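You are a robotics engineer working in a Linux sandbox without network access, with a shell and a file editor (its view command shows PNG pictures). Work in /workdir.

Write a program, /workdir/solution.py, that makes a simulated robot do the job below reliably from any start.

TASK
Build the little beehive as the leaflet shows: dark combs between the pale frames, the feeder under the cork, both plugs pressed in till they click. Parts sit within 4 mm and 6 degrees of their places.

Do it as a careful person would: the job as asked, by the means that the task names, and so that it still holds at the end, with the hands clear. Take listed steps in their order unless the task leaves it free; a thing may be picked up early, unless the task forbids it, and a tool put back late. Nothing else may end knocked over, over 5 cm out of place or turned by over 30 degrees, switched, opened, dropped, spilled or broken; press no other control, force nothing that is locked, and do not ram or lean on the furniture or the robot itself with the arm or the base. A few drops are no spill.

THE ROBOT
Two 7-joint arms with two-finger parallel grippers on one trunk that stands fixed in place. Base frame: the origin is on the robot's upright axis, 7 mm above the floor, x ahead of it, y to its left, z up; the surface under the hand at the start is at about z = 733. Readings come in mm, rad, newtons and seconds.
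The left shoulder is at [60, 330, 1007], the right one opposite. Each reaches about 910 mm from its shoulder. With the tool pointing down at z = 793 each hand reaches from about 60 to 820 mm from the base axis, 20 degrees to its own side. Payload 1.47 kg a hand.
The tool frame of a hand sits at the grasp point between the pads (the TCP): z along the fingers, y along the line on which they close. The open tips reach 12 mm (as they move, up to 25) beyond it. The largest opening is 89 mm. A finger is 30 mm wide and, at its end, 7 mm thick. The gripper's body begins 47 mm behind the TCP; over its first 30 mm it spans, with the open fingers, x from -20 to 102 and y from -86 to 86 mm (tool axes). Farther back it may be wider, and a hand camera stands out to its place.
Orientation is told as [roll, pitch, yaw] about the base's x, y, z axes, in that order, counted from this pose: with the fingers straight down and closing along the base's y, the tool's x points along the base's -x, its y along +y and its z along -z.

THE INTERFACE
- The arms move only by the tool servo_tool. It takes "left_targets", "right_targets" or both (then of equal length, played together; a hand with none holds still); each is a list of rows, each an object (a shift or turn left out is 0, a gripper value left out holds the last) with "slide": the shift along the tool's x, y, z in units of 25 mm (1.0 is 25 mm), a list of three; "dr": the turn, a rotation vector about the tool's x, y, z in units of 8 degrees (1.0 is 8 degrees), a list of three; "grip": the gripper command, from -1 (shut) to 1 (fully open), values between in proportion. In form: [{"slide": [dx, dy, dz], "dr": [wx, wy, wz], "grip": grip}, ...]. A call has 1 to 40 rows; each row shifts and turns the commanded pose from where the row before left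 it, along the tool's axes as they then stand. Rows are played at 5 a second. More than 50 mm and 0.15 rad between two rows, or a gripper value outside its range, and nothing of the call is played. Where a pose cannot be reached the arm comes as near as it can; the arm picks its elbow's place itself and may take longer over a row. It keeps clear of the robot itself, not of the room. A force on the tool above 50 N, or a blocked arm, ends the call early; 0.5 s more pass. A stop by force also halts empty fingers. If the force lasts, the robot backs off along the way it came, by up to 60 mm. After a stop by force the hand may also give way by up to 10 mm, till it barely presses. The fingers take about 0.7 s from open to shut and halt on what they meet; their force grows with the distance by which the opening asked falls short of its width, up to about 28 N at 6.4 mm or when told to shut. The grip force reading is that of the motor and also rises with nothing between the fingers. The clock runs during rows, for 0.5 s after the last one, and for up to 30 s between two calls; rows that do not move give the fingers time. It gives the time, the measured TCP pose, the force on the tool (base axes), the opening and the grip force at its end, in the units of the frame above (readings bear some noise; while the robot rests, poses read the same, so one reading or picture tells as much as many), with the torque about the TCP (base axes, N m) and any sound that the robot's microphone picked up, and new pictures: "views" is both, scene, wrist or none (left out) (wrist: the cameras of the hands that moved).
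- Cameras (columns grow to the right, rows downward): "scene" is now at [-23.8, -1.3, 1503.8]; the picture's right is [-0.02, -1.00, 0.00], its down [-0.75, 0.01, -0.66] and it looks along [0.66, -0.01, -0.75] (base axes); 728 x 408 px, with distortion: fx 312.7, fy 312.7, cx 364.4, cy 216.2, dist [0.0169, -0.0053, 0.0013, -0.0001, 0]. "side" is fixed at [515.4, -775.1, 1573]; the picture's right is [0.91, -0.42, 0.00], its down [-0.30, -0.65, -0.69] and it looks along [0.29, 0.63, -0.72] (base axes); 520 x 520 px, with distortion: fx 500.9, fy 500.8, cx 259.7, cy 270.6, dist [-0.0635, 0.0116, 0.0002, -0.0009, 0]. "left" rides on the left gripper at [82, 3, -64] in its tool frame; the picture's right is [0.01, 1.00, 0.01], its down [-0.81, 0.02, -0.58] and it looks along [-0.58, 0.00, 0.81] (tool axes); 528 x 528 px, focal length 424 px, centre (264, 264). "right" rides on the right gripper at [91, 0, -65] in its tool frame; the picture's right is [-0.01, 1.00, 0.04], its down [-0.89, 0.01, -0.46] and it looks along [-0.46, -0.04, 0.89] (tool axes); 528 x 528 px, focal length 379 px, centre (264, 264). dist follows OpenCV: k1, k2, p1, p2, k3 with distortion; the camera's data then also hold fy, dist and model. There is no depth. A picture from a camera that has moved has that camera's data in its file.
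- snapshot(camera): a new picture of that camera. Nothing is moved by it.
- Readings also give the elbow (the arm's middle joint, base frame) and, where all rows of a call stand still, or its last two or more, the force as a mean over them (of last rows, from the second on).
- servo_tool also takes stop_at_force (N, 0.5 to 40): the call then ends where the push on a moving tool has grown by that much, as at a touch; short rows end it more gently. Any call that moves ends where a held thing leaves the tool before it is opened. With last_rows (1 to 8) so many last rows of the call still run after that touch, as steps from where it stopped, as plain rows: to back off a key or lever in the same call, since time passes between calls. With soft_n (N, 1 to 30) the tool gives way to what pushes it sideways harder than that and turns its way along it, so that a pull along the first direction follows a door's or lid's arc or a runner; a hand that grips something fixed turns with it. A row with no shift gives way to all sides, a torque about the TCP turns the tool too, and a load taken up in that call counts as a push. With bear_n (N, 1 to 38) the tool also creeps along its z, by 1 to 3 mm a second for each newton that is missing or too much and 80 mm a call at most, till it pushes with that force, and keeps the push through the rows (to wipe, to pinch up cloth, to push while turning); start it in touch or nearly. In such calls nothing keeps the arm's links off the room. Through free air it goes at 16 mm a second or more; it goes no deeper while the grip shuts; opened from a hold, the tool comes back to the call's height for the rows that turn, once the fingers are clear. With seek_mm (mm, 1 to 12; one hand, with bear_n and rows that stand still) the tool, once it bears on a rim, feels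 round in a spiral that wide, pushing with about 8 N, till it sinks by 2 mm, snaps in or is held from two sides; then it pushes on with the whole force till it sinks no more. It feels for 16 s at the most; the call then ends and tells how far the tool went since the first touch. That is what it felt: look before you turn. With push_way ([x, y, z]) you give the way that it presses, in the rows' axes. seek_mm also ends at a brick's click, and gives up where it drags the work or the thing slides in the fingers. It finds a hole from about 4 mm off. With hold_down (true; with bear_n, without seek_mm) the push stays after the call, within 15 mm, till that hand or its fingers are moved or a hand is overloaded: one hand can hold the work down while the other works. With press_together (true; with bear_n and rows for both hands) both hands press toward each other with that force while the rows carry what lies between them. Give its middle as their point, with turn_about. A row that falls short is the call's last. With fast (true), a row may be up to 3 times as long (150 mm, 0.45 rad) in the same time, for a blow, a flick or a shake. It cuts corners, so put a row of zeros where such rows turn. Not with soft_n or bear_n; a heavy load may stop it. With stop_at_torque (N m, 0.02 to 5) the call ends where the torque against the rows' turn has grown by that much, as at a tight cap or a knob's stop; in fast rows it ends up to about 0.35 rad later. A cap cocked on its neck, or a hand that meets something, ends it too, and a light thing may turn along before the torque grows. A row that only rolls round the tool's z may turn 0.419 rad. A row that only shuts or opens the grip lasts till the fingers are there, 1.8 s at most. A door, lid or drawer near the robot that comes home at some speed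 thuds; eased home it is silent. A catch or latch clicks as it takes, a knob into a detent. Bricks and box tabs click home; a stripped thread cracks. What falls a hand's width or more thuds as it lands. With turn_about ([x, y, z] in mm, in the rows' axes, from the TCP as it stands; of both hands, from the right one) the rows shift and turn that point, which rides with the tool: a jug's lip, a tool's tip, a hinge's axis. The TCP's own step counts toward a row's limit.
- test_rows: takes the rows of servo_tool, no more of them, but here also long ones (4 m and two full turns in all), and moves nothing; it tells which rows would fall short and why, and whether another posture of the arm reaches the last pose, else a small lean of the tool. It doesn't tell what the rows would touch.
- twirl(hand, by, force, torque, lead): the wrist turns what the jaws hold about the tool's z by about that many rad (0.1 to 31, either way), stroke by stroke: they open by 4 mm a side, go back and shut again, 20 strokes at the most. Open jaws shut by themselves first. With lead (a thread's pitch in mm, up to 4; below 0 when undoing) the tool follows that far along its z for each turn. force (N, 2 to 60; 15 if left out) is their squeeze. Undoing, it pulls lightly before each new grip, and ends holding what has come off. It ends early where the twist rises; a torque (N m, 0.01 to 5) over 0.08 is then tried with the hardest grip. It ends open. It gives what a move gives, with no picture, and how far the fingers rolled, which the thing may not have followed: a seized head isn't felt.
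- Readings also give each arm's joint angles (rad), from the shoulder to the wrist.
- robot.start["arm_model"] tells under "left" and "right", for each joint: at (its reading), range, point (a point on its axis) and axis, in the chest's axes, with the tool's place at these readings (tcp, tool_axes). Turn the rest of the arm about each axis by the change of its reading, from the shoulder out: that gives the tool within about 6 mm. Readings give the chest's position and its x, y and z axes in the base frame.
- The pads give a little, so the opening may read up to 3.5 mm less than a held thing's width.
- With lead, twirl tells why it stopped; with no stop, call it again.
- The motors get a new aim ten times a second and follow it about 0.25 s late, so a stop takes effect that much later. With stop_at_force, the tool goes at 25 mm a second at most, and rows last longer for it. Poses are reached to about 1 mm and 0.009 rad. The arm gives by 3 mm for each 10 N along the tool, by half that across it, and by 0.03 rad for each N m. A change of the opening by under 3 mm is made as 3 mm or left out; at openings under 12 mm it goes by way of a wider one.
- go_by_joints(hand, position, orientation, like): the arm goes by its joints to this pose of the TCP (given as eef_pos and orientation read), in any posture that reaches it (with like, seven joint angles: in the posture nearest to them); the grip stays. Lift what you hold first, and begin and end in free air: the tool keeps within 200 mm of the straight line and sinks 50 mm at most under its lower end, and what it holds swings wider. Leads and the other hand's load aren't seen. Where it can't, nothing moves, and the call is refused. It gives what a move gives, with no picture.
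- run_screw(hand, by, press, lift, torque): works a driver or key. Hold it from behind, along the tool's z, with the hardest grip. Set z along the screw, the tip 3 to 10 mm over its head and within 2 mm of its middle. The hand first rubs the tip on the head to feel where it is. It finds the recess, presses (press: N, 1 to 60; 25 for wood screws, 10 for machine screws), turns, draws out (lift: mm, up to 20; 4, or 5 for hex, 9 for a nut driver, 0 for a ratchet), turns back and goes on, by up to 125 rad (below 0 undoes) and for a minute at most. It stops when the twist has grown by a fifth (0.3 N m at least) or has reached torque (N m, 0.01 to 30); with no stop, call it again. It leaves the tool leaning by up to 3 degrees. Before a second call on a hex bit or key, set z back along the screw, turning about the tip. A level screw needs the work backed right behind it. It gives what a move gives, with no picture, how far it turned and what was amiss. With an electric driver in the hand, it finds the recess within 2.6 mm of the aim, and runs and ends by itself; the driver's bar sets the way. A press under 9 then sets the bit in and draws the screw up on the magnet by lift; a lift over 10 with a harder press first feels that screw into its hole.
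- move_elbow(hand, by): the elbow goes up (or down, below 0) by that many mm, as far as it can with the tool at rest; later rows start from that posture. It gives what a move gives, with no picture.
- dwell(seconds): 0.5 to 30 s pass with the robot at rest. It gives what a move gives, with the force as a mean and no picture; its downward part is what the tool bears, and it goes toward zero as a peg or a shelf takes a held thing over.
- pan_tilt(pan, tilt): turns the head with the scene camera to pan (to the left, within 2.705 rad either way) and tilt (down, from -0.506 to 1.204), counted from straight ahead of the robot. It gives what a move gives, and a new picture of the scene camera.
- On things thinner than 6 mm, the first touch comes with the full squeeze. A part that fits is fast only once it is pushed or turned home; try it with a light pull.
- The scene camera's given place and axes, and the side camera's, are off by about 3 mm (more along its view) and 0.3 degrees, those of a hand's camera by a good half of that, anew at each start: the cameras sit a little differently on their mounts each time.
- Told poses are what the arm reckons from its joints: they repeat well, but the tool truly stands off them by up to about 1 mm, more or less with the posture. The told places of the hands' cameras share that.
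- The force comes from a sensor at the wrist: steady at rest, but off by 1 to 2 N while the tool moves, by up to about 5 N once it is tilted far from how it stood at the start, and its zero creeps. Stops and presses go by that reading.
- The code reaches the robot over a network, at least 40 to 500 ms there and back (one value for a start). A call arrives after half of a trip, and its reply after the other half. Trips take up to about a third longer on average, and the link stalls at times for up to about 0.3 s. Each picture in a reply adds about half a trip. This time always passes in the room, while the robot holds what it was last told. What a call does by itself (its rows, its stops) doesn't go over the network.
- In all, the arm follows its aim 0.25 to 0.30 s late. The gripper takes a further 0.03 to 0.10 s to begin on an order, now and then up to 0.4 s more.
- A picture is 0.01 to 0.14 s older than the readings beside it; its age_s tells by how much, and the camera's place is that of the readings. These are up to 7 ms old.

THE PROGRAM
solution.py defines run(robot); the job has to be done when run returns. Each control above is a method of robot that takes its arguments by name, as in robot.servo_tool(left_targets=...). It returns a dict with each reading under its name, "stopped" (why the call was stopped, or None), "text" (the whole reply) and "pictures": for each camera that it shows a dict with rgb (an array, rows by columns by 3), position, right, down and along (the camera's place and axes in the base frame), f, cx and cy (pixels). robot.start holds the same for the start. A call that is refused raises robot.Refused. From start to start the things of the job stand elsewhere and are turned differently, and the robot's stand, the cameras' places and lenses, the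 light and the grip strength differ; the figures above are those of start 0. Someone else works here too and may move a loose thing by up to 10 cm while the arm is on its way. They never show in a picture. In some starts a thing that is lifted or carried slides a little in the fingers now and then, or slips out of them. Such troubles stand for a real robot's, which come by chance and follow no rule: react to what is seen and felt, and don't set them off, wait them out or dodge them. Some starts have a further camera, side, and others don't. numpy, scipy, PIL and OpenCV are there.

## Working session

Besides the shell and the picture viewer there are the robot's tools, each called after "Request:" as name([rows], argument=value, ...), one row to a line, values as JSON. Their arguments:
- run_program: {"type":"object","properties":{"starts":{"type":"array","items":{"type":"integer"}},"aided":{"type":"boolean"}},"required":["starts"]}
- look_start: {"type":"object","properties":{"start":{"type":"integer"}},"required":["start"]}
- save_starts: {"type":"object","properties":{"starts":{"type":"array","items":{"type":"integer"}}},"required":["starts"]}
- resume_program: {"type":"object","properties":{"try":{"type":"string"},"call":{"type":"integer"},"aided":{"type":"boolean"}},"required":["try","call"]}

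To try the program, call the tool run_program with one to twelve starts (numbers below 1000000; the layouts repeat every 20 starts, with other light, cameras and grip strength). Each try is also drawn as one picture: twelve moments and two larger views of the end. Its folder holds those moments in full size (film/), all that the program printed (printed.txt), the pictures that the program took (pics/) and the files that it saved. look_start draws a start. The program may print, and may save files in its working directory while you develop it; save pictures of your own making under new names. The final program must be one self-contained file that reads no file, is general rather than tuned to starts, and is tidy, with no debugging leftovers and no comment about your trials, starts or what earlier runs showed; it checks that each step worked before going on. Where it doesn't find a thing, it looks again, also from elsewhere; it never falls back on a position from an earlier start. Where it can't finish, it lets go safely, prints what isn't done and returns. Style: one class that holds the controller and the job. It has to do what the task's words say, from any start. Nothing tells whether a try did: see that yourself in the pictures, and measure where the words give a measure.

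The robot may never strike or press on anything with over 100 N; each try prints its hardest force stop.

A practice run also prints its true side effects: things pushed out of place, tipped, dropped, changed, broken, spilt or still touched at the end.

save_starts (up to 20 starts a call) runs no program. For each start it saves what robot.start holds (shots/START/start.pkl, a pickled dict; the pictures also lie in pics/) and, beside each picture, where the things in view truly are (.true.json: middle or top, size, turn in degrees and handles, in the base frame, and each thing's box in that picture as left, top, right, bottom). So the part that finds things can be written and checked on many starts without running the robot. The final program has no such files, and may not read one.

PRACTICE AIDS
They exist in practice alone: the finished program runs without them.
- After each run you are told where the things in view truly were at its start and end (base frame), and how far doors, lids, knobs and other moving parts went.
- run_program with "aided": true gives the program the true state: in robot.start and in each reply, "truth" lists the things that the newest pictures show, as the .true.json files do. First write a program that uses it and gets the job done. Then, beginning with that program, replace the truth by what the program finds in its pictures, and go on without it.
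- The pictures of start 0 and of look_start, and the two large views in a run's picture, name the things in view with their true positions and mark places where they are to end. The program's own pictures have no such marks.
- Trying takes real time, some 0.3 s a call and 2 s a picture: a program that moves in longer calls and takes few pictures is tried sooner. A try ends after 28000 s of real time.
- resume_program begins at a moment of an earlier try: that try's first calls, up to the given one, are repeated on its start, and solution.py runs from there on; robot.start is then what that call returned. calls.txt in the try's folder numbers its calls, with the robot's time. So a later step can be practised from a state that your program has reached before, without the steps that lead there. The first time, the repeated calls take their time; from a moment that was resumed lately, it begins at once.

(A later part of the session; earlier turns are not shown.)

```bash
cd /workdir && cat src/30_parts.py src/35_grips.py
```

```text
# ---------------------------------------------------------------- shapes
# Each shape has its origin in the middle of its underside. The hive's front is at -y.
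# The sizes are nominal: the kit's own scale is measured.

def blocks(x, y, z, mirror=""):
    """Boxes (low and high corner) from three ranges; one number stands for a range about zero."""
    box = np.array([(-span, span) if np.isscalar(span) else span for span in (x, y, z)], float).T
    signs = itertools.product((1, -1)[:1 + ("x" in mirror)], (1, -1)[:1 + ("y" in mirror)], (1,))
    return [np.sort(box * sign, axis=0) for sign in signs]


def line(start, end, step=8.0):
    """Pieces of an edge: rows of a middle and a vector along the piece."""
    start, span = np.array(start, float), np.subtract(end, start)
    count = max(2, round(norm(span) / step))
    return [np.r_[start + span * (k + 0.5) / count, span / count] for k in range(count)]


def circle(x, z, radius, count=24):
    angles = np.arange(count) * 2 * np.pi / count
    piece = np.pi * radius / count
    return [np.array([x + radius * c, radius * s, z, -piece * s, piece * c, 0])
            for c, s in zip(np.cos(angles), np.sin(angles))]


def outline(boxes, step=8.0):
    """The pieces of the edges that a solid made of these boxes has."""
    solid, pieces = np.array(boxes), {}
    for box, axis, sides in itertools.product(solid, range(3), itertools.product((0, 1), repeat=2)):
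        across = [(axis + 1) % 3, (axis + 2) % 3]
        ends = box.copy()
        ends[:, across] = box[sides, across]
        around = np.zeros((4, 1, 3))
        around[:, 0, across] = list(itertools.product((-0.2, 0.2), repeat=2))
        for piece in line(*ends, step) if norm(ends[1] - ends[0]) > 4 else ():
            probes = piece[:3] + around
            if ((probes > solid[:, 0]) & (probes < solid[:, 1])).all(axis=2).any(axis=1).sum() % 2:
                pieces[(axis,) + tuple(np.round(piece[:3] / np.where(piece[3:], 2.5, 0.5)))] = piece
    return list(pieces.values())


def shape(boxes, marks=(), step=8.0, symmetry=1):
    """A solid of boxes, with further edges marked on it."""
    return SimpleNamespace(boxes=np.array(boxes), edges=np.array(outline(boxes, step) + list(marks)),
                           profile=(), symmetry=symmetry)


def turned(*profile):
    """A round solid, from the radius and height of its profile's corners."""
    boxes = [box for (wide, bottom), (narrow, top) in zip(profile, profile[1:]) if top > bottom + 3
             for angle in np.radians([15, 35, 55, 75])
             for box in blocks(*min(wide, narrow) * np.array([np.cos(angle), np.sin(angle)]), (bottom, top))]
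    return SimpleNamespace(boxes=np.array(boxes), edges=np.zeros((0, 6)),
                           profile=np.array([(0, 0), *profile, (0, profile[-1][1])]), symmetry=0)


def resized(form, scale):
    return SimpleNamespace(boxes=form.boxes * scale, edges=form.edges * scale,
                           profile=np.multiply(form.profile, scale), symmetry=form.symmetry)


def edges_from(form, eye):
    """The pieces of a shape's edges and outlines that face an eye, which is given in the shape's axes."""
    edges = [form.edges]
    for before, here, after in zip(form.profile, form.profile[1:], form.profile[2:]):
        ring = np.array(circle(0, here[1], here[0], 32))
        sight = np.c_[ring[:, :2] @ eye[:2] / here[0], np.full(len(ring), eye[2])] - here
        normals = np.array([here - before, after - here])[:, ::-1] * [1, -1]
        edges.append(ring[(sight @ normals.T > 0).any(axis=1)])
        if here[0] == after[0] < norm(eye[:2]):
            for side in (-1, 1):
                around = turn(z=np.arctan2(eye[1], eye[0]) + side * np.arccos(here[0] / norm(eye[:2])))
                edges.append(line(*apply(around, np.insert([here, after], 1, 0, axis=1)), 1.5))
    edges = np.vstack(edges)
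    return edges[unhidden(eye, edges[:, :3], [(np.eye(4), form.boxes)])]


FLOOR_TOP, CLEAT_X, CLEAT_TOP, SEAT_Y = 21.4, 100.0, 29.6, 15.0
RIM_TOP, LEDGE_TOP, REBATE_TOP, WALL_X, WALL_Y = 118.2, 112.2, 102.0, 111.8, 73.2
SLOT_PITCH, RACK_PITCH, FRAME_TOP, LUG = 34.3, 45.43, 99.0, 9.0
RAIL_TOP, GROOVE_Y, GUIDE_TOP, SLIDE_TOP = 105.4, -83.05, 29.5, 56.8
CROWN_TOP, BATTEN_X, BATTEN_TOP, CORK_X = 5.1, 44.5, 18.9, 86.4
PLUG_STEM, CORK_STEM = 12.3, 7.1
ROOF_TOP, HANDLE_TOP, ROOF_SKIRT = 44.5, 67.0, 15.0
RACK_SEATS = [shift((k - 2.5) * RACK_PITCH, 0, RAIL_TOP + LUG - FRAME_TOP) for k in range(6)]


def make_shapes():
    teeth = [box for k in range(4) for box in
             blocks((k * SLOT_PITCH - 6, k * SLOT_PITCH + 6), (67.1, 74), (100, 112), "xy")]
    body = (blocks(117.8, (73.1, 79.4), (100, RIM_TOP), "y") + blocks(117.8, (67.1, 79.4), (9, REBATE_TOP), "y")
            + blocks((111.7, 117.8), 79.4, (100, RIM_TOP), "x") + blocks((105.8, 117.8), 79.4, (0, LEDGE_TOP), "x")
            + blocks(110, (67.1, 79.4), (0, 12)) + blocks((20, 110), (-79.4, -67.1), (0, 12), "x")
            + blocks((30.7, 36.7), (-86.9, -79), (0, GUIDE_TOP), "x")
            + blocks((24.5, 36.7), (-89.6, -86.7), (0, 26.7), "x") + teeth)
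    bar = blocks(9.5, 72.2, (FRAME_TOP - LUG, FRAME_TOP))
    frame = bar + blocks(8, (53.9, 59.1), (0, 95), "y") + blocks(8, 59.1, (0, 6)) + blocks(5, 55, (3, 95))
    lugs = [piece for y in (-59, 59) for piece in line((-9.5, y, FRAME_TOP), (9.5, y, FRAME_TOP), 4)]
    rack = (blocks(140.5, 79, (0, 5)) + blocks(138.4, (64.8, 77), (89, 103.5), "y")
            + blocks((122.8, 138.4), (64.8, 77), (0, 100), "xy"))
    return dict(
        floor=shape(blocks(117.0, 93.7, (0, 19.5)) + blocks((95.3, 104.7), (-50, 80), (FLOOR_TOP, 27.3), "x")),
        body=shape(body),
        slide=shape(blocks(29.75, 3, (0, SLIDE_TOP)), step=4, symmetry=2),
        pale=shape(frame, step=5, symmetry=2),
        dark=shape(frame, lugs, step=5, symmetry=2),
        feeder=shape(bar + blocks(13, 59, (0, 88)), lugs, step=5, symmetry=2),
        crown=shape(blocks(110.8, 72.4, (0, CROWN_TOP)) + blocks((38.7, 50.2), 49.1, (1, BATTEN_TOP), "x"),
                    circle(0, CROWN_TOP, 6.7) + circle(CORK_X, CROWN_TOP, 12.1)),
        plug=turned((5.2, 0), (6.4, 1.5), (6.4, PLUG_STEM), (10.9, PLUG_STEM), (10.9, 23), (9.7, 24.6)),
        cork=turned((10.8, 0), (11.9, 1.5), (11.9, CORK_STEM), (17, CORK_STEM), (17, 16.3), (15.4, 18.5)),
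        roof=shape(blocks(128, 89.3, (40, ROOF_TOP)) + blocks(127, 88.2, (0, 42))
                   + blocks(42.3, 8.5, (42, 65.4)), symmetry=2),
        rack=shape(rack, symmetry=2),
        full_rack=shape(rack + [box + seat[:3, 3] for seat in RACK_SEATS for box in bar], symmetry=2),
        leaflet=shape(blocks((0, 340), 212, (-60, 2)), step=100),
        holder=shape(blocks((-124.3, 43.6), 21.4, (0, 13.2)), circle(-99, 13.2, 12.5), step=5))


SHAPES = make_shapes()


def tip_of(gap):
    """How far the finger tips reach beyond the TCP."""
    return np.interp(gap, [0, 20, 40, 60, 89], [24.1, 24.9, 23.7, 20.7, 12.1])


def finger_boxes(gap):
    tip, side = tip_of(gap), gap / 2
    return np.array(blocks(15.5, (side, side + 7), (tip - 40, tip - 2.5), "y")
                    + blocks(13, (side, side + 7), (tip - 5, tip), "y")
                    + blocks(8.5, (side, side + 14.5), (tip - 45, tip - 9.5), "y")
                    + blocks(13, (side - 2, side + 20), (tip - 58, tip - 40), "y"))


def gripper_boxes(gap, camera):
    return np.array([*finger_boxes(gap), *blocks(15, 55 + 0.37 * gap, (-75, -36)), *blocks(21, 55, (-80, -45)),
                     *blocks(38, 55, (-190, -75)), *blocks((-52, 0), 18, (-115, -67)),
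                     *blocks((0, camera[0]), 8, (-140, camera[2] - 10)), camera + [[-18, -24, -36], [30, 24, 10]]])


# Tests on the two colour contrasts: red against green, and yellow against blue.
TINTS = dict(slide=lambda red, yellow: (red < -0.12) & (yellow < 0.05),
             feeder=lambda red, yellow: (red < -0.15) & (yellow > -0.25),
             plug=lambda red, yellow: red - 0.5 * yellow > 0.6)


# ---------------------------------------------------------------- the leaflet's steps, and how to hold each part

def slot(number):
    return shift((number - 2.5) * SLOT_PITCH, 0, REBATE_TOP + LUG - FRAME_TOP)


# In the leaflet's order: each part with the part that takes it, and its place there.
STEPS = {
    "body": ("floor", shift(0, SEAT_Y, FLOOR_TOP)),
    "slide": ("body", shift(0, GROOVE_Y, 0)),
    "pale 1": ("body", slot(0)),
    "dark 1": ("body", slot(1)),
    "dark 2": ("body", slot(2)),
    "dark 3": ("body", slot(3)),
    "pale 2": ("body", slot(4)),
    "feeder": ("body", slot(5)),
    "crown": ("body", shift(0, 0, LEDGE_TOP)),
    "plug": ("crown", shift(0, 0, CROWN_TOP - PLUG_STEM)),
    "cork": ("crown", shift(CORK_X, 0, CROWN_TOP - CORK_STEM)),
    "roof": ("body", shift(0, 0, RIM_TOP - ROOF_SKIRT)),
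}
FRAMES = ("pale", "dark", "feeder")

# How far a part comes straight up to be free, and how far over its seat it meets the tight fit.
RISE = dict(floor=45, body=55, slide=60, crown=40, plug=50, cork=50, roof=50, **dict.fromkeys(FRAMES, 125))
ENTRY = dict(body=CLEAT_TOP - FLOOR_TOP, slide=GUIDE_TOP, crown=RIM_TOP - LEDGE_TOP, plug=PLUG_STEM, cork=CORK_STEM,
             roof=ROOF_SKIRT, **dict.fromkeys(FRAMES, RIM_TOP - REBATE_TOP))


def pinch(point, heading, lean, depth, width, play, cost=0.0):
    """A grip on what ends at `point` on top, the fingers reaching `depth` below it and opening by `play`."""
    tool = pointing(heading * DEG, lean * DEG)
    corner = 4 + 9 * np.cos(lean * DEG) + 11.5 * abs(np.sin(lean * DEG))
    tool = shift(*point) @ shift(z=corner - depth) @ tool @ shift(z=13 - tip_of(width))
    return SimpleNamespace(tool=tool, width=width, opening=width + play, cost=cost + (lean / 45) ** 2 + (lean < 0))


def grips_for(kind, s):
    """The ways to hold an upright part of a kit of scale s."""
    leans = (0, 15, 25, 35, 45, 55, -12)
    if kind == "floor":
        return [pinch((side * CLEAT_X * s, SEAT_Y * s, CLEAT_TOP * s), heading, lean, 8.2 * s, 10 * s, 24)
                for side in (-1, 1) for heading in (-90, 90) for lean in leans]
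    if kind == "body":
        walls = [((x, side * WALL_Y * s), heading, abs(x) / 12)
                 for side in (-1, 1) for heading in (0, 180) for x in (0, -25, 25)]
        walls += [((side * WALL_X * s, 0), heading, 2.5) for side in (-1, 1) for heading in (-90, 90)]
        return [pinch((*place, RIM_TOP * s), heading, lean, min(38, 52 - lean / 2), 12.2 * s, 22, cost)
                for place, heading, cost in walls for lean in leans]
    if kind == "slide":
        return [pinch((0, side * (16.7 - 2.2 * s), SLIDE_TOP * s), 90 * side, -8, 21 * s, 59.5 * s, 12, side / 2)
                for side in (-1, 1)]
    if kind in FRAMES:
        return [pinch((0, 0, FRAME_TOP * s), heading, lean, 8.5 if kind == "feeder" else 13, 19 * s, 11, abs(lean) / 8)
                for heading in (-90, 90) for lean in (0, 6, 12, 20, 30)]
    if kind == "crown":
        return [pinch((side * BATTEN_X * s, y, BATTEN_TOP * s), heading, lean, 12 * s, 11.5 * s, 22, abs(y) / 15)
                for side in (-1, 1) for y in (0, -30, 30) for heading in (-90, 90) for lean in leans]
    if kind == "roof":
        return ([pinch((x, 0, HANDLE_TOP * s), heading, lean, 20 * s, 17.6 * s, 22, abs(x) / 8)
                 for x in (0, -20, 20) for heading in (0, 180) for lean in leans]
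                + [pinch((0, 0, HANDLE_TOP * s), heading, lean, 19 * s, 86 * s, 89 - 86 * s, 3)
                   for heading in (-90, 90) for lean in leans if 86 * s < 86.5])
    radius, top = SHAPES[kind].profile.max(axis=0) * s
    return [pinch((0, 0, top), heading, lean, top - ENTRY[kind] * s - 1.8, 2 * radius, 13, lean / 6)
            for heading in range(0, 360, 15) for lean in (0, 20, 35, 50)]
```

```bash
cd /workdir && cat src/40_vision.py src/50_builder.py
```

```text
# ---------------------------------------------------------------- pictures

def make_view(picture):
    """A picture as brightness and two colour contrasts, on a log scale, with its camera's stated pose."""
    stated = shift(*picture["position"])
    axes = np.transpose([picture["right"], picture["down"], picture["along"]])
    stated[:3, :3] = Rotation.from_matrix(axes).as_matrix()
    mix = np.float32([[1 / 3, 1 / 3, 1 / 3], [1.4, -1.4, 0], [0.5, 0.5, -1]])
    image = cv2.GaussianBlur(np.log(picture["rgb"] + np.float32(20)) @ mix.T, (0, 0), 0.6)
    return SimpleNamespace(image=image, stated=stated, pose=stated, f=picture["f"],
                           centre=np.array([picture["cx"], picture["cy"]]) - 0.5)


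def project(view, points):
    """Pixels of points given in the camera's axes."""
    return points[..., :2] / np.maximum(points[..., 2:], 1.0) * view.f + view.centre


def in_picture(view, pixels, border=4):
    return ((pixels > border) & (pixels < np.array(view.image.shape[1::-1]) - border)).all(axis=-1)


def sample(view, pixels):
    return cv2.remap(view.image, np.float32(pixels), None, cv2.INTER_CUBIC, borderMode=cv2.BORDER_REPLICATE)


def colours_at(views, points):
    """The middling colour of each point over the views that show it."""
    pixels = [project(view, apply(inverse(view.pose), points)) for view in views]
    colours = np.array([sample(view, where[None])[0] for view, where in zip(views, pixels)])
    seen = np.array([in_picture(view, where) & unhidden(view.pose[:3, 3], points, [view.fingers])
                     for view, where in zip(views, pixels)])
    return np.ma.median(np.ma.array(colours, mask=np.repeat(~seen[..., None], 3, axis=2)), axis=0).filled(np.nan)


def visible_edges(view, form, to_camera, solids):
    """The pieces of a shape's edges and outlines that the camera can see."""
    edges = edges_from(form, np.linalg.inv(to_camera)[:3, 3])
    edges = edges[in_picture(view, project(view, apply(to_camera, edges[:, :3])))]
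    return edges[unhidden(view.pose[:3, 3], apply(view.pose @ to_camera, edges[:, :3]), solids)]


def trace(view, edges, to_camera):
    """For edge pieces: their pixels, their extents and normals in the picture, and how far they
    move along the normal for a change of each entry of the matrix to_camera."""
    points = apply(to_camera, edges[:, :3])
    pixels = project(view, points)
    along = project(view, apply(to_camera, edges[:, :3] + edges[:, 3:])) - pixels
    length = norm(along)[:, None] + 1e-9
    normals = along[:, ::-1] * [1, -1] / length
    pull = np.c_[normals * view.f, -np.sum(normals * (pixels - view.centre), axis=1)] / points[:, 2:]
    slopes = pull[:, :, None] * np.c_[edges[:, :3], np.ones(len(edges))][:, None, :]
    return pixels, along * np.minimum(1, 10 / length), normals, slopes.reshape(-1, 12)


def edge_peaks(view, pixels, along, normals, reach):
    """Edges across each piece, in half pixels out to `reach`: their strengths (0 to 1) and exact offsets."""
    steps = np.arange(-2 * reach - 2, 2 * reach + 3, dtype=np.float32) / 2
    across = np.float32(pixels[:, None] + normals[:, None] * steps[:, None])
    colours = sum(sample(view, across + np.float32(share * along[:, None])) for share in (-0.375, -0.125, 0.125, 0.375))
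    slope = norm(colours[:, 2:] - colours[:, :-2]) / 4
    before, here, after = slope[:, :-2], slope[:, 1:-1], slope[:, 2:]
    strengths = np.where((here > before) & (here >= after), here ** 2 / (here ** 2 + 0.035 ** 2), 0)
    offsets = steps[2:-2] + 0.25 * (after - before) / np.maximum(2 * here - before - after, 1e-6)
    return strengths, offsets


def best_shift(strengths, slopes, reach):
    """Searches at random, ever more finely, for the parameters that put most pieces on edges."""
    random = np.random.default_rng(0)
    chosen = random.permutation(len(slopes))[:500]
    strengths, slopes = strengths[chosen], np.float32(slopes[chosen])
    count = slopes.shape[1]
    guesses = np.vstack([np.zeros(count), random.normal(size=(1500, count)) * random.uniform(0.2, 1.4, (1500, 1))])
    for blur in np.geomspace(max(reach / 8, 1.2), 0.8, 5):
        soft = strengths
        for k in range(int(5 * blur)):
            soft = np.maximum(soft, cv2.dilate(soft, np.ones((1, 3))) * np.float32(np.exp(-(2 * k + 1) / (8 * blur ** 2))))
        columns = np.clip(2 * (np.float32(guesses) @ slopes.T + reach) + 0.5, 0, 4 * reach).astype(np.int32)
        scores = soft[np.arange(len(soft)), columns].mean(axis=1) - 0.004 * norm(guesses) ** 2
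        best = guesses[np.argsort(-scores)[:25]]
        spread = np.linalg.cholesky(np.linalg.inv(2 * count * slopes.T @ slopes / len(slopes) / blur ** 2 + 8 * np.eye(count)))
        guesses = np.vstack([best, np.repeat(best, 30, axis=0) + random.normal(size=(750, count)) @ spread.T])
    return best[0]


def fit(sights, place, count, reaches=(60, 8, 3, 3)):
    """Fits `count` parameters, each in units of its expected spread, to the edges in pictures.

    A sight is a view, a shape and the solids that may hide it; place(parameters) gives each
    sight's matrix from shape to camera. The result's quality is the share of the pieces that lie on
    edges; weakest is that share for the direction of change that the edges bear out least.
    """
    values = np.zeros(count)
    for reach in reaches:
        matrices = np.array(place(values))
        changes = np.stack([np.array(place(values + 1e-3 * unit)) - matrices for unit in np.eye(count)], axis=-1)
        traces = []
        for index, ((view, form, solids), matrix) in enumerate(zip(sights, matrices)):
            edges = visible_edges(view, form, matrix, solids)
            if len(edges):
                *where, slopes = trace(view, edges, matrix)
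                traces.append((index, view, where, slopes @ changes[index, :3].reshape(12, count) * 1e3))
        if not traces:
            return SimpleNamespace(values=values, pieces=0.0, quality=0.0, weakest=0.0)
        slopes = np.vstack([item[3] for item in traces])
        reach = int(min(reach, 3 + 2.2 * np.percentile(norm(slopes), 90)))
        strengths, offsets = np.hstack([edge_peaks(view, *where, reach) for _, view, where, _ in traces])
        sizes = np.minimum(1, np.concatenate([norm(item[2][1]) for item in traces]) / 1.5)
        strengths = strengths * np.float32(sizes[:, None])
        searched = reach > 3 and count <= 8
        step = best_shift(strengths, slopes, reach) if searched else np.zeros(count)
        rows = np.arange(len(slopes))
        for width in np.geomspace(1 if searched else reach / 3, 0.5, 6):
            misses = offsets - (slopes @ step)[:, None]
            merits = strengths / (1 + (misses / (2 * width)) ** 2) ** 2
            nearest = merits.argmax(axis=1)
            weights, misses = merits[rows, nearest], misses[rows, nearest]
            normal = slopes.T @ (slopes * weights[:, None]) + np.eye(count)
            step = step + np.linalg.solve(normal, slopes.T @ (weights * misses) - values - step)
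        values = values + step
    ideal = slopes.T @ (slopes * sizes[:, None]) + np.eye(count)
    return SimpleNamespace(values=values, pieces=sizes.sum(), quality=weights.sum() / (sizes.sum() + 8),
                           weakest=np.linalg.eigvals(np.linalg.solve(ideal, normal)).real.min())


def is_sure(result, weakest=0.2):
    return result.quality > 0.36 and result.weakest > weakest


# ---------------------------------------------------------------- maps of the table

# Poses of the left hand that show its half of the table: x, y, z, heading and lean.
SURVEY = ((520, 300, 1040, -110, -5), (600, 60, 1040, -60, 0), (450, 150, 1200, 0, 30), (660, 110, 1210, 0, 32),
          (680, 400, 1210, 0, 32), (700, 300, 1040, 0, 60), (620, 420, 1040, 80, 0), (430, 480, 1200, 10, 30))
CELL = 4.0
GRID = np.stack(np.meshgrid(100 + CELL * np.arange(288), -800 + CELL * np.arange(400), indexing="ij"), axis=-1)


def edge_map(views, height):
    """The pictures' edges cast on a level plane, as complex numbers with twice their direction."""
    total, seen = 0, 0.7
    for view in views:
        if not hasattr(view, "rays"):
            dx, dy = (cv2.Sobel(view.image, cv2.CV_32F, k, 1 - k) / 8 for k in (1, 0))
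            rows, columns = np.nonzero(cv2.Canny(np.int16(2000 * dx), np.int16(2000 * dy), 30, 70, L2gradient=True))
            double = np.sum((dx[rows, columns] + 1j * dy[rows, columns]) ** 2, axis=1)
            pixels = np.c_[columns, rows] - view.centre
            along = np.c_[-np.sin(np.angle(double) / 2), np.cos(np.angle(double) / 2)]
            view.rays = np.insert([pixels, pixels + along], 2, view.f, axis=2)
            view.strengths = np.abs(double) / (np.abs(double) + 0.035 ** 2)
        rays = view.rays @ view.pose[:3, :3].T
        eye = view.pose[:3, 3]
        start, end = (eye[:2] - GRID[0, 0] + rays[..., :2] * (height - eye[2]) / np.minimum(rays[..., 2:], -1)) / CELL
        piece = (end - start) @ [1, 1j]
        cells = np.round(start).astype(int)
        inside = ((cells >= 0) & (cells < GRID.shape[:2])).all(axis=1)
        field = np.zeros(GRID.shape[:2], np.complex64)
        np.add.at(field, tuple(cells[inside].T), (view.strengths * piece ** 2 / np.abs(piece))[inside])
        field = cv2.GaussianBlur(field.view(np.float32).reshape(GRID.shape), (0, 0), 0.9) @ np.complex64([1, 1j])
        total = total + field / np.maximum(np.abs(field), 0.3)
        coarse = apply(inverse(view.pose), np.insert(GRID[::4, ::4], 2, height, axis=2))
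        seen = seen + in_picture(view, project(view, coarse))
    return total / np.kron(seen, np.ones((4, 4)))


def likely_places(maps, edges, yaws):
    """Where level edge pieces match the edge maps: rows of x, y, yaw and score, the best first.

    maps(height) gives the Fourier transform of the edge map at a height over the table.
    """
    edges = edges[np.abs(edges[:, 5]) < 0.3 * norm(edges[:, 3:])]
    levels = 3 * np.round(edges[:, 2] / 3)
    pieces = edges[:, 3] + 1j * edges[:, 4]
    weights = pieces ** 2 / np.abs(pieces) / np.abs(pieces).sum()
    found = []
    for yaw in yaws:
        cells = np.round(apply(turn(z=yaw), edges[:, :3])[:, :2] / CELL).astype(int)
        product = 0
        for level in np.unique(levels):
            template = np.zeros(GRID.shape[:2], np.complex64)
            np.add.at(template, tuple(cells[levels == level].T), weights[levels == level] * np.exp(2j * yaw))
            product = product + maps(level) * np.conj(fft.fft2(template))
        scores = np.float32(fft.ifft2(product).real)
        peaks = (scores == cv2.dilate(scores, np.ones((5, 5)))) & (scores >= 0.3 * scores.max())
        found.append(np.c_[GRID[peaks], np.full(peaks.sum(), yaw), scores[peaks]])
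    found = np.vstack(found)
    return found[np.argsort(-found[:, 3])[:20000]]


def edges_from_above(form, rest):
    """The pieces of a resting shape that a view from above shows, in the axes of the table."""
    edges = edges_from(form, apply(inverse(rest), [0, 0, 600]))
    return np.c_[apply(rest, edges[:, :3]), edges[:, 3:] @ rest[:3, :3].T]


# ---------------------------------------------------------------- the controller and the job

class HiveBuilder:
    def __init__(self, robot):
        self.robot = robot
        self.reading = robot.start
        self.arms = {hand: make_arm(robot.start["arm_model"][hand], np.array(robot.start["chest position"]))
                     for hand in HANDS}
        self.mounts = {hand: shift(88, 0, -65) @ turn(y=-0.55) @ turn(z=np.pi / 2) for hand in HANDS}
        self.mount_errors = {hand: np.eye(4) for hand in HANDS}
        self.aims = {hand: self.tool(hand) for hand in HANDS}
        self.table, self.scale = 740.0, 0.965
        self.parts = {}
        self.table_edge = None
        self.built = ["floor"]
        self.held = None
        self.busy = "right"
        self.clicked = False

    # ------------------------------------------------------------ readings

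    def tool(self, hand):
        pose = shift(*self.reading[hand + "_eef_pos"])
        pose[:3, :3] = Rotation.from_euler("xyz", self.reading[hand + "_orientation"]).as_matrix()
        return pose @ TOOL_DOWN

    def joints(self, hand):
        return np.array(self.reading[hand + "_joint angles"])

    def gap(self, hand):
        return self.reading[hand + "_finger_gap"]

    def force(self, hand):
        return np.array(self.reading[hand + "_ft_force"])
```

```bash
cd /workdir && cat src/55_seeing.py src/60_moving.py
```

```text
    # ------------------------------------------------------------ seeing

    def picture(self, hand):
        view = make_view(self.robot.snapshot(camera=hand)["pictures"][hand])
        view.hand, view.pose = hand, view.stated @ self.mount_errors[hand]
        view.fingers = self.tool(hand), finger_boxes(self.gap(hand)) + [[-1.5], [1.5]]
        self.mounts[hand] = inverse(self.tool(hand)) @ view.pose
        return view

    def sized(self, pose):
        """A pose with nominal lengths, brought to the kit's scale."""
        return shift(*(self.scale - 1) * pose[:3, 3]) @ pose

    def add_part(self, name, pose=None):
        kind = name.split()[0]
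        self.parts[name] = SimpleNamespace(name=name, kind=kind, pose=pose, form=resized(SHAPES[kind], self.scale))
        return self.parts[name]

    def others(self, *parts):
        return [other for other in self.parts.values()
                if other.pose is not None and not any(other is part for part in parts)]

    def match(self, part, views, guess, spread, pivot=None):
        """Fits a part's pose near a guess. The spread is in mm and degrees, along the pivot's axes."""
        if pivot is None:
            pivot = shift(*apply(guess, bounds(part.form.boxes).mean(axis=0)))
        ways = np.diag(np.multiply(spread, [1, 1, 1, DEG, DEG, DEG]))[np.flatnonzero(spread)]
        solids = [(other.pose, other.form.boxes) for other in self.others(part)]
        before, after = np.array([inverse(view.pose) @ pivot for view in views]), inverse(pivot) @ guess
        result = fit([(view, part.form, solids + [view.fingers]) for view in views],
                     lambda values: before @ twist(values @ ways) @ after, len(ways))
        result.pose = pivot @ twist(result.values @ ways) @ after
        result.merit = (result.quality - 0.3) * result.pieces
        return result

    def edge_maps(self, views):
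        return functools.cache(lambda height: fft.fft2(np.complex64(edge_map(views, self.table + height))))

    def candidates(self, part, views, maps, rest, count):
        """The poses, with their scores, at which a part resting in a certain way may lie."""
        symmetry = part.form.symmetry
        yaws = np.arange(0, 360 / symmetry, 3) * DEG if symmetry else [0]
        places = likely_places(maps, edges_from_above(part.form, rest), yaws)
        if part.kind in TINTS:
            top = apply(rest, bounds(part.form.boxes))[:, 2].max()
            middles = np.c_[places[:, :2], np.full(len(places), self.table + 0.75 * top)]
            places = places[TINTS[part.kind](*colours_at(views, middles).T[1:])]
        found = []
        while len(places) and len(found) < count:
            x, y, yaw, score = places[0]
            places = places[(norm(places[:, :2] - [x, y]) > 14) | (np.abs(wrap(places[:, 2] - yaw)) > 0.2)]
            pose = flat(x, y, self.table, yaw) @ rest
            if all(separation(pose, part.form.boxes, other.pose, other.form.boxes)[0] > -4.5
                   for other in self.others(part) if other.kind != "holder"):
                found.append((pose, score))
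        return found

    def find(self, part, views, maps, rests=(np.eye(4),), count=4):
        """The best match of a part anywhere on the table."""
        return max((self.match(part, views, pose, (3, 3, 1, 0, 0, 2 * bool(part.form.symmetry)))
                    for rest in rests for pose, _ in self.candidates(part, views, maps, rest, count)),
                   key=lambda result: result.quality, default=None)

    def calibrate(self, views):
        """Fits the cameras' mounts, the table's height and the kit's scale together with the parts' places."""
        parts = self.others()

        def state(values):
            errors = {hand: self.mount_errors[hand] @ twist(six * [3, 3, 4, 0.004, 0.004, 0.004])
                      for hand, six in zip(HANDS, values[2:14].reshape(2, 6))}
            table = self.table + 5 * values[0]
            poses = [flat(*part.pose[:2, 3] + 3 * change[:2], table, yaw_of(part.pose) + change[2] * DEG)
                     for part, change in zip(parts, values[14:].reshape(-1, 3))]
            return table, self.scale + 0.01 * values[1], errors, poses

        def place(values):
            _, scale, errors, poses = state(values)
            cameras = np.array([inverse(view.stated @ errors[view.hand]) for view in views])
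            return np.vstack([cameras @ pose @ np.diag([scale, scale, scale, 1]) for pose in poses])

        result = fit([(view, SHAPES[part.kind], [(o.pose, o.form.boxes) for o in self.others(part)] + [view.fingers])
                      for part in parts for view in views], place, 14 + 3 * len(parts), (9, 6, 4, 3, 3))
        self.table, self.scale, self.mount_errors, poses = state(result.values)
        for part, pose in zip(parts, poses):
            self.add_part(part.name, pose)
        for view in views:
            view.pose = view.stated @ self.mount_errors[view.hand]
        return result

    def find_table(self, views):
        """A first measure of the table's height and the kit's scale, from the roof."""
        found = []
        for self.table, self.scale in itertools.product(range(716, 770, 12), (0.92, 0.965, 1.01)):
            roof = self.add_part("roof")
            for pose, score in self.candidates(roof, views, self.edge_maps(views), np.eye(4), 1):
                found.append((score, self.scale, pose))
        _, scale, pose = max(found, key=lambda item: item[0])
        cameras = np.array([inverse(view.pose) @ pose for view in views])
        spread = np.array([3, 3, 5, 1.5 * DEG])
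        values = fit([(view, SHAPES["roof"], [view.fingers]) for view in views], lambda values: cameras
                     @ flat(*values[:4] * spread) @ np.diag([scale + 0.02 * values[4]] * 3 + [1]), 5).values
        self.table, self.scale = pose[2, 3] + values[2] * spread[2], scale + 0.02 * values[4]

    def map_table(self, views):
        """Finds the table's outline by its colour, and the leaflet that leans on it by its whiteness."""
        points = np.insert(GRID[::2, ::2], 2, self.table, axis=2)
        colours = colours_at(views, points.reshape(-1, 3)).reshape(points.shape)
        near = np.min([distance(points, part.pose, bounds(part.form.boxes)[None]) for part in self.others()], axis=0)
        usual = np.nanmedian(colours[(near > 20) & (near < 100)], axis=0)
        colours[near < 8] = usual
        alike = np.uint8(norm((colours - usual)[..., 1:]) < 0.4 * norm(usual[1:]))
        patches, _ = cv2.findContours(cv2.morphologyEx(alike, cv2.MORPH_OPEN, np.ones((5, 5))),
                                      cv2.RETR_EXTERNAL, cv2.CHAIN_APPROX_NONE)
        corners = cv2.convexHull(max(patches, key=cv2.contourArea))[:, 0]
        self.table_edge = np.float32(points[corners[:, 1], corners[:, 0], :2])

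        whiteness = colours[..., 0] - norm(colours[..., 1:]) - usual[0] + norm(usual[1:])
        whiteness = np.clip(np.nan_to_num(whiteness, nan=1.0), 0.3, 0.8)
        inland = self.inland(points) > 90
        around = np.insert(GRID[:162:2, :162:2] - GRID[80, 80], 2, 0, axis=2)
        found = []
        for yaw in np.arange(-24, 25, 2) * DEG:
            x, y, _ = np.moveaxis(apply(turn(z=-yaw), around), -1, 0)
            weights = np.where(np.abs(y) < 206, np.sign(x), -1) * (np.abs(x - 20) < 60) * (np.abs(y) < 290)
            scores = np.where(inland, cv2.filter2D(whiteness, -1, weights), -np.inf)
            found.append((scores.max(), flat(*points.reshape(-1, 3)[scores.argmax()], yaw) @ turn(y=-60 * DEG)))
        self.add_part("leaflet", max(found, key=lambda item: item[0])[1]).form = SHAPES["leaflet"]

    def inland(self, points):
        """How far points lie inside the table's outline."""
        normals = (np.roll(self.table_edge, -1, axis=0) - self.table_edge)[:, ::-1] * [1, -1]
        normals *= np.sign(np.sum(normals * (self.table_edge.mean(axis=0) - self.table_edge)))
        return np.min((points[..., :2] @ normals.T - np.sum(normals * self.table_edge, axis=1)) / norm(normals), axis=-1)

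    def turn_about(self, part, views):
        """Turns a nearly symmetric part half round if the views favour that. Gives how plain the choice is."""
        results = [self.match(part, views, part.pose @ turn(z=yaw), (1, 1, 0, 0, 0, 0.3)) for yaw in (0, np.pi)]
        part.pose = max(results, key=lambda result: result.merit).pose
        return abs(results[0].merit - results[1].merit)

    def sort_frames(self, views):
        """Names what hangs in the rack by the colour of its top bar."""
        seats = [self.parts["rack"].pose @ self.sized(seat) for seat in RACK_SEATS]
        spots = self.scale * np.array([(x, y, FRAME_TOP) for x in (-3, 3) for y in (-52, -49, -25, 25, 49, 52)])
        light, red, _ = np.transpose([np.nanmean(colours_at(views, apply(seat, spots)), axis=0) for seat in seats])
        paleness = np.where(red == red.min(), np.inf, light - red)
        for index, name in zip(np.argsort(paleness), ("dark 1", "dark 2", "dark 3", "pale 1", "pale 2", "feeder")):
            self.add_part(name, seats[index])

    def take_stock(self, views):
        """Finds everything on the table in the views. Gives the name of a thing that it misses, if any."""
        self.parts = {}
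        self.find_table(views)
        for names, least in ((("roof", "crown", "floor", "body", "full_rack"), 0.27), (("slide", "plug", "cork"), 0.36)):
            maps = self.edge_maps(views)
            for name in names:
                result = self.find(self.add_part(name), views, maps)
                if result is None or result.quality < least:
                    return name
                self.parts[name].pose = result.pose
            if "full_rack" in names:
                self.calibrate(views)
                self.add_part("rack", self.parts.pop("full_rack").pose)
                self.sort_frames(views)
        slide = self.parts["slide"].pose
        self.add_part("holder", flat(*slide[:2, 3], self.table, yaw_of(slide)))
        for name in ("floor", "body", "crown", "holder"):
            self.parts[name].facing = self.turn_about(self.parts[name], views)
        self.map_table(views)
        return None

    def survey(self, hands=HANDS):
        views = []
        for hand in hands:
            side = 1 if hand == "left" else -1
            for x, y, z, heading, lean in SURVEY:
                tool = shift(x, side * y, z) @ pointing(side * heading * DEG, lean * DEG)
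                self.travel(hand, postures(self.arms[hand], tool)[0][0])
                views.append(self.picture(hand))
        return views

    def look(self, hand, points, span, count=2):
        """Takes pictures of some points from `count` directions, from about `span` away."""
        if self.gap(hand) < 80:
            self.set_gap(hand, 89)
        solids = [(other.pose, other.form.boxes) for other in self.others()]
        options, views = [], []
        for heading, lean, far in itertools.product(range(0, 360, 30), (0, 20, 45, 62), (1, 1.25, 1.6)):
            tool = pointing(heading * DEG, lean * DEG)
            tool[:3, 3] = points.mean(axis=0) - apply(tool @ self.mounts[hand], [0, -0.06 * span * far, span * far])
            joints, costs = postures(self.arms[hand], tool)
            if len(joints) and self.clearance(hand, joints[0], 89)[0] > 35:
                camera = tool @ self.mounts[hand]
                cost = costs[0] + 3 * far - 4 * unhidden(camera[:3, 3], points, solids).mean()
                options.append(SimpleNamespace(joints=joints[0], along=camera[:3, 2], cost=cost))
        while options and len(views) < count:
            options.sort(key=lambda option: option.cost + 0.3 * norm(option.joints - self.joints(hand))
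                         + sum(8 * max(option.along @ view.pose[:3, 2] - 0.65, 0) for view in views))
            self.travel(hand, options.pop(0).joints)
            views.append(self.picture(hand))
        if not views:
            raise RuntimeError("no camera could be brought to look")
        return views

    def look_at(self, part, hand=None, count=2):
        points = apply(part.pose, edges_from(part.form, apply(inverse(part.pose), part.pose[:3, 3] + [0, 0, 600]))[:, :3])
        points = points[points[:, 2] > points[:, 2].max() - 30]
        if hand is None:
            hand = min(HANDS, key=lambda hand: norm(points.mean(axis=0) - self.arms[hand].shoulder)
                       - 120 * (hand == self.busy))
        return self.look(hand, points, 150 + 0.5 * norm(np.ptp(points, axis=0)), count)

    def shift_part(self, part, pose):
        """Notes a new pose of a part. What is built moves as one."""
        change = pose @ inverse(part.pose)
        for other in [self.parts[name] for name in self.built] if part.name in self.built else [part]:
            other.pose = change @ other.pose

    def track(self, part, views, spread):
        """Corrects a part's pose if the views show it about there."""
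        result = self.match(part, views, part.pose, spread)
        if is_sure(result):
            self.shift_part(part, result.pose)
        return is_sure(result)

    def locate(self, part, hand=None):
        """Measures where a part lies, and searches for it if it has gone from where it was."""
        spread = (4, 4, 0, 0, 0, 2) if part.form.symmetry else (4, 4, 0.5, 5, 5, 0)
        if self.track(part, self.look_at(part, hand), spread):
            return
        hand = self.busy
        for wide in (lambda: self.look(hand, np.array([[*part.pose[:2, 3], self.table]]), 420, 4), self.survey):
            views = wide()
            result = self.find(part, views, self.edge_maps(views))
            if result and is_sure(result):
                self.shift_part(part, result.pose)
                if self.track(part, self.look_at(part), spread):
                    return
        raise RuntimeError(f"the {part.name} was not found")

    # ------------------------------------------------------------ keeping clear

    def room(self, poses, boxes, skip=()):
        """For each pose of a solid, how far it stays from the things on the table, up to 50 mm."""
        room = np.full(len(poses), 50.0)
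        for other in self.others(*skip):
            near = separation(poses, bounds(boxes)[None], other.pose, bounds(other.form.boxes)[None]) < room
            if near.any():
                room[near] = np.minimum(room[near], separation(poses[near], boxes, other.pose, other.form.boxes))
        return room

    def clearance(self, hand, joints, gap, skip=(), load=None):
        """For rows of joint angles, how far the arm, its gripper and its load stay from everything."""
        tools, balls = forward(self.arms[hand], joints)
        skip = (*skip, load.part) if load else skip
        fixed = np.array([[(170, -2000, 0), (2000, 2000, self.table)], [(-200, -230, 0), (125, 230, 1700)]])
        solids = [(other.pose, bounds(other.form.boxes)[None]) for other in self.others(*skip)]
        rooms = [np.min(distance(balls, *solid) - ARM_BALLS, axis=1) for solid in solids + [(np.eye(4), fixed[:1])]]
        moving = [(tools, gripper_boxes(gap, self.mounts[hand][:3, 3]))]
        for poses, boxes in moving + ([(tools @ load.pose, load.part.form.boxes)] if load else []):
            rooms += [self.room(poses, boxes, skip), separation(poses, boxes, np.eye(4), fixed)]
        return np.min(rooms, axis=0)

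    def routes(self, hand, goal):
        """Yields ways through joint space to a posture that keep clear, the shortest first."""
        arm, start = self.arms[hand], self.joints(hand)

        def raised(joints):
            tool = forward(arm, joints)[0][0]
            inward = (arm.shoulder - tool[:3, 3])[:2]
            found = [[], [joints - [0, 0.2, 0, 0, 0, 0.2, 0]]]
            for back, up in ((0, 70), (20, 140), (60, 110), (120, 170), (60, 240)):
                options, costs = postures(arm, shift(*inward * back / norm(inward), up) @ tool)
                if len(options):
                    found.append([options[np.argmin(norm(options - joints) + 0.2 * costs)]])
            return found

        def keeps_clear(stops):
            path = np.vstack([np.linspace(a, b, 3 + int(np.abs(b - a).max() / 0.035)) for a, b in zip(stops, stops[1:])])
            places = forward(arm, path)[0][:, :3, 3]
            room = self.clearance(hand, path, self.gap(hand), load=self.held)
            needed = [min(room[end] - 2, 0.6 * room[end]) + 0.1 * norm(places - places[end]) for end in (0, -1)]
            return np.all(room >= np.minimum(np.min(needed, axis=0), 28))

        ways = []
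        for first, last in itertools.product(raised(start), raised(goal)):
            middle = (([start] + first)[-1] + (last + [goal])[0]) / 2
            folded = np.r_[middle[0], 0.1, 0, 1.55, 0, 1.45, middle[6]]
            ways += [np.array([start, *first, *via, *last, goal]) for via in ([], [(middle + folded) / 2], [folded])]
        ways.sort(key=lambda stops: np.sum(norm(np.diff(stops, axis=0) * [1.5, 2, 1, 1, 0.7, 0.7, 0.3]) + 0.15))
        return (stops[1:] for stops in ways if keeps_clear(stops))

    def stance(self, hand, tool, gap, away, skip=(), margin=3.0):
        """The posture from which a hand comes straight to a pose from `away` off it, with its cost; or None."""
        low, costs = postures(self.arms[hand], tool)
        high, high_costs = postures(self.arms[hand], shift(*away) @ tool) if len(low) else ((), ())
        if not len(high):
            return None
        totals = (costs[:, None] + high_costs) / 2 + np.sum((low[:, None] - high)[..., ::2] ** 2, axis=2)
        i, j = np.unravel_index(totals.argmin(), totals.shape)
        room = self.clearance(hand, [low[i], high[j]], gap, skip).min()
        if room < margin:
            return None
        return SimpleNamespace(joints=high[j], cost=totals[i, j] + 3 / (1 + room - margin))

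    # ------------------------------------------------------------ moving

    def note(self, reply, hand, aim):
        """Takes in the reply to a move, after which the hand is told to be at `aim`."""
        self.reading = reply
        self.aims[hand] = self.tool(hand) if reply["stopped"] or aim is None else aim
        self.clicked |= any(sound in str(reply.get("heard")) for sound in ("snap", "click"))
        if self.held and self.gap(hand) < 0.55 * self.held.width:
            lost, self.held = self.held.part, None
            raise RuntimeError(f"the {lost.name} slipped out of the fingers")
        return reply["stopped"]

    def servo(self, hand, rows, aim, **options):
        return self.note(self.robot.servo_tool(**{hand + "_targets": rows}, **options), hand, aim)

    def glide(self, hand, target, step=20.0, **options):
        """Moves the tool on a straight line, by `step` mm a row. Gives why it stopped early, if it did."""
        start = self.aims[hand]
        length, angle = apart(start, target)
        count = int(np.ceil(max(length / step, angle / min(0.1, 0.015 * step), 0.1)))
        poses = [between(start, target, share) for share in np.linspace(0, 1, count + 1)]
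        changes = [inverse(here) @ there for here, there in zip(poses, poses[1:])]
        rows = [dict(slide=(change[:3, 3] / 25).tolist(), dr=(rotvec(change) / (8 * DEG)).tolist())
                for change in changes]
        for first in range(0, count, 40):
            stopped = self.servo(hand, rows[first:first + 40], poses[min(first + 40, count)], **options)
            if stopped:
                return stopped
        return None

    def reach(self, hand, target, step=20.0, **options):
        """Glides through free air and makes up for what the arm sags or falls short."""
        before = self.force(hand)
        for _ in range(2):
            stopped = self.glide(hand, target, step, **options)
            length, angle = apart(self.tool(hand), target)
            if stopped and length > 2.5:
                raise RuntimeError("the hand met something on its way")
            if stopped or length < 1.4 and angle < 0.009 or norm(self.force(hand) - before) > 2.5:
                return
            self.aims[hand] = self.tool(hand)
        if length > 4 or angle > 0.03:
            raise RuntimeError("the arm fell short of its aim")

    def set_gap(self, hand, gap):
        grip = float(np.clip(gap / 44.5 - 1, -1, 1))
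        self.servo(hand, [dict(grip=grip)] * 2, self.aims[hand])

    def travel(self, hand, goal, gap=None):
        """Takes an arm to a posture, after parking the other one."""
        if self.busy not in (None, hand):
            self.park(self.busy)
        self.busy = hand
        if gap is not None:
            self.set_gap(hand, gap)
        for attempt in range(6):
            stops = next(itertools.islice(self.routes(hand, goal), attempt ** 2, None), ())
            try:
                for joints in stops:
                    tool = forward(self.arms[hand], joints)[0][0]
                    angles = Rotation.from_matrix((tool @ TOOL_DOWN)[:3, :3]).as_euler("xyz")
                    if self.note(self.robot.go_by_joints(hand=hand, position=tool[:3, 3].tolist(),
                                                         orientation=angles.tolist(), like=joints.tolist()), hand, tool):
                        raise RuntimeError("the arm was stopped on its way")
            except self.robot.Refused:
                continue
            if len(stops):
                return
        raise RuntimeError("the arm found no free way")

    def park(self, hand):
        side = 1 if hand == "left" else -1
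        self.travel(hand, postures(self.arms[hand], shift(250, side * 600, 1100) @ pointing(side * 50 * DEG))[0][0])
        self.busy = None
```

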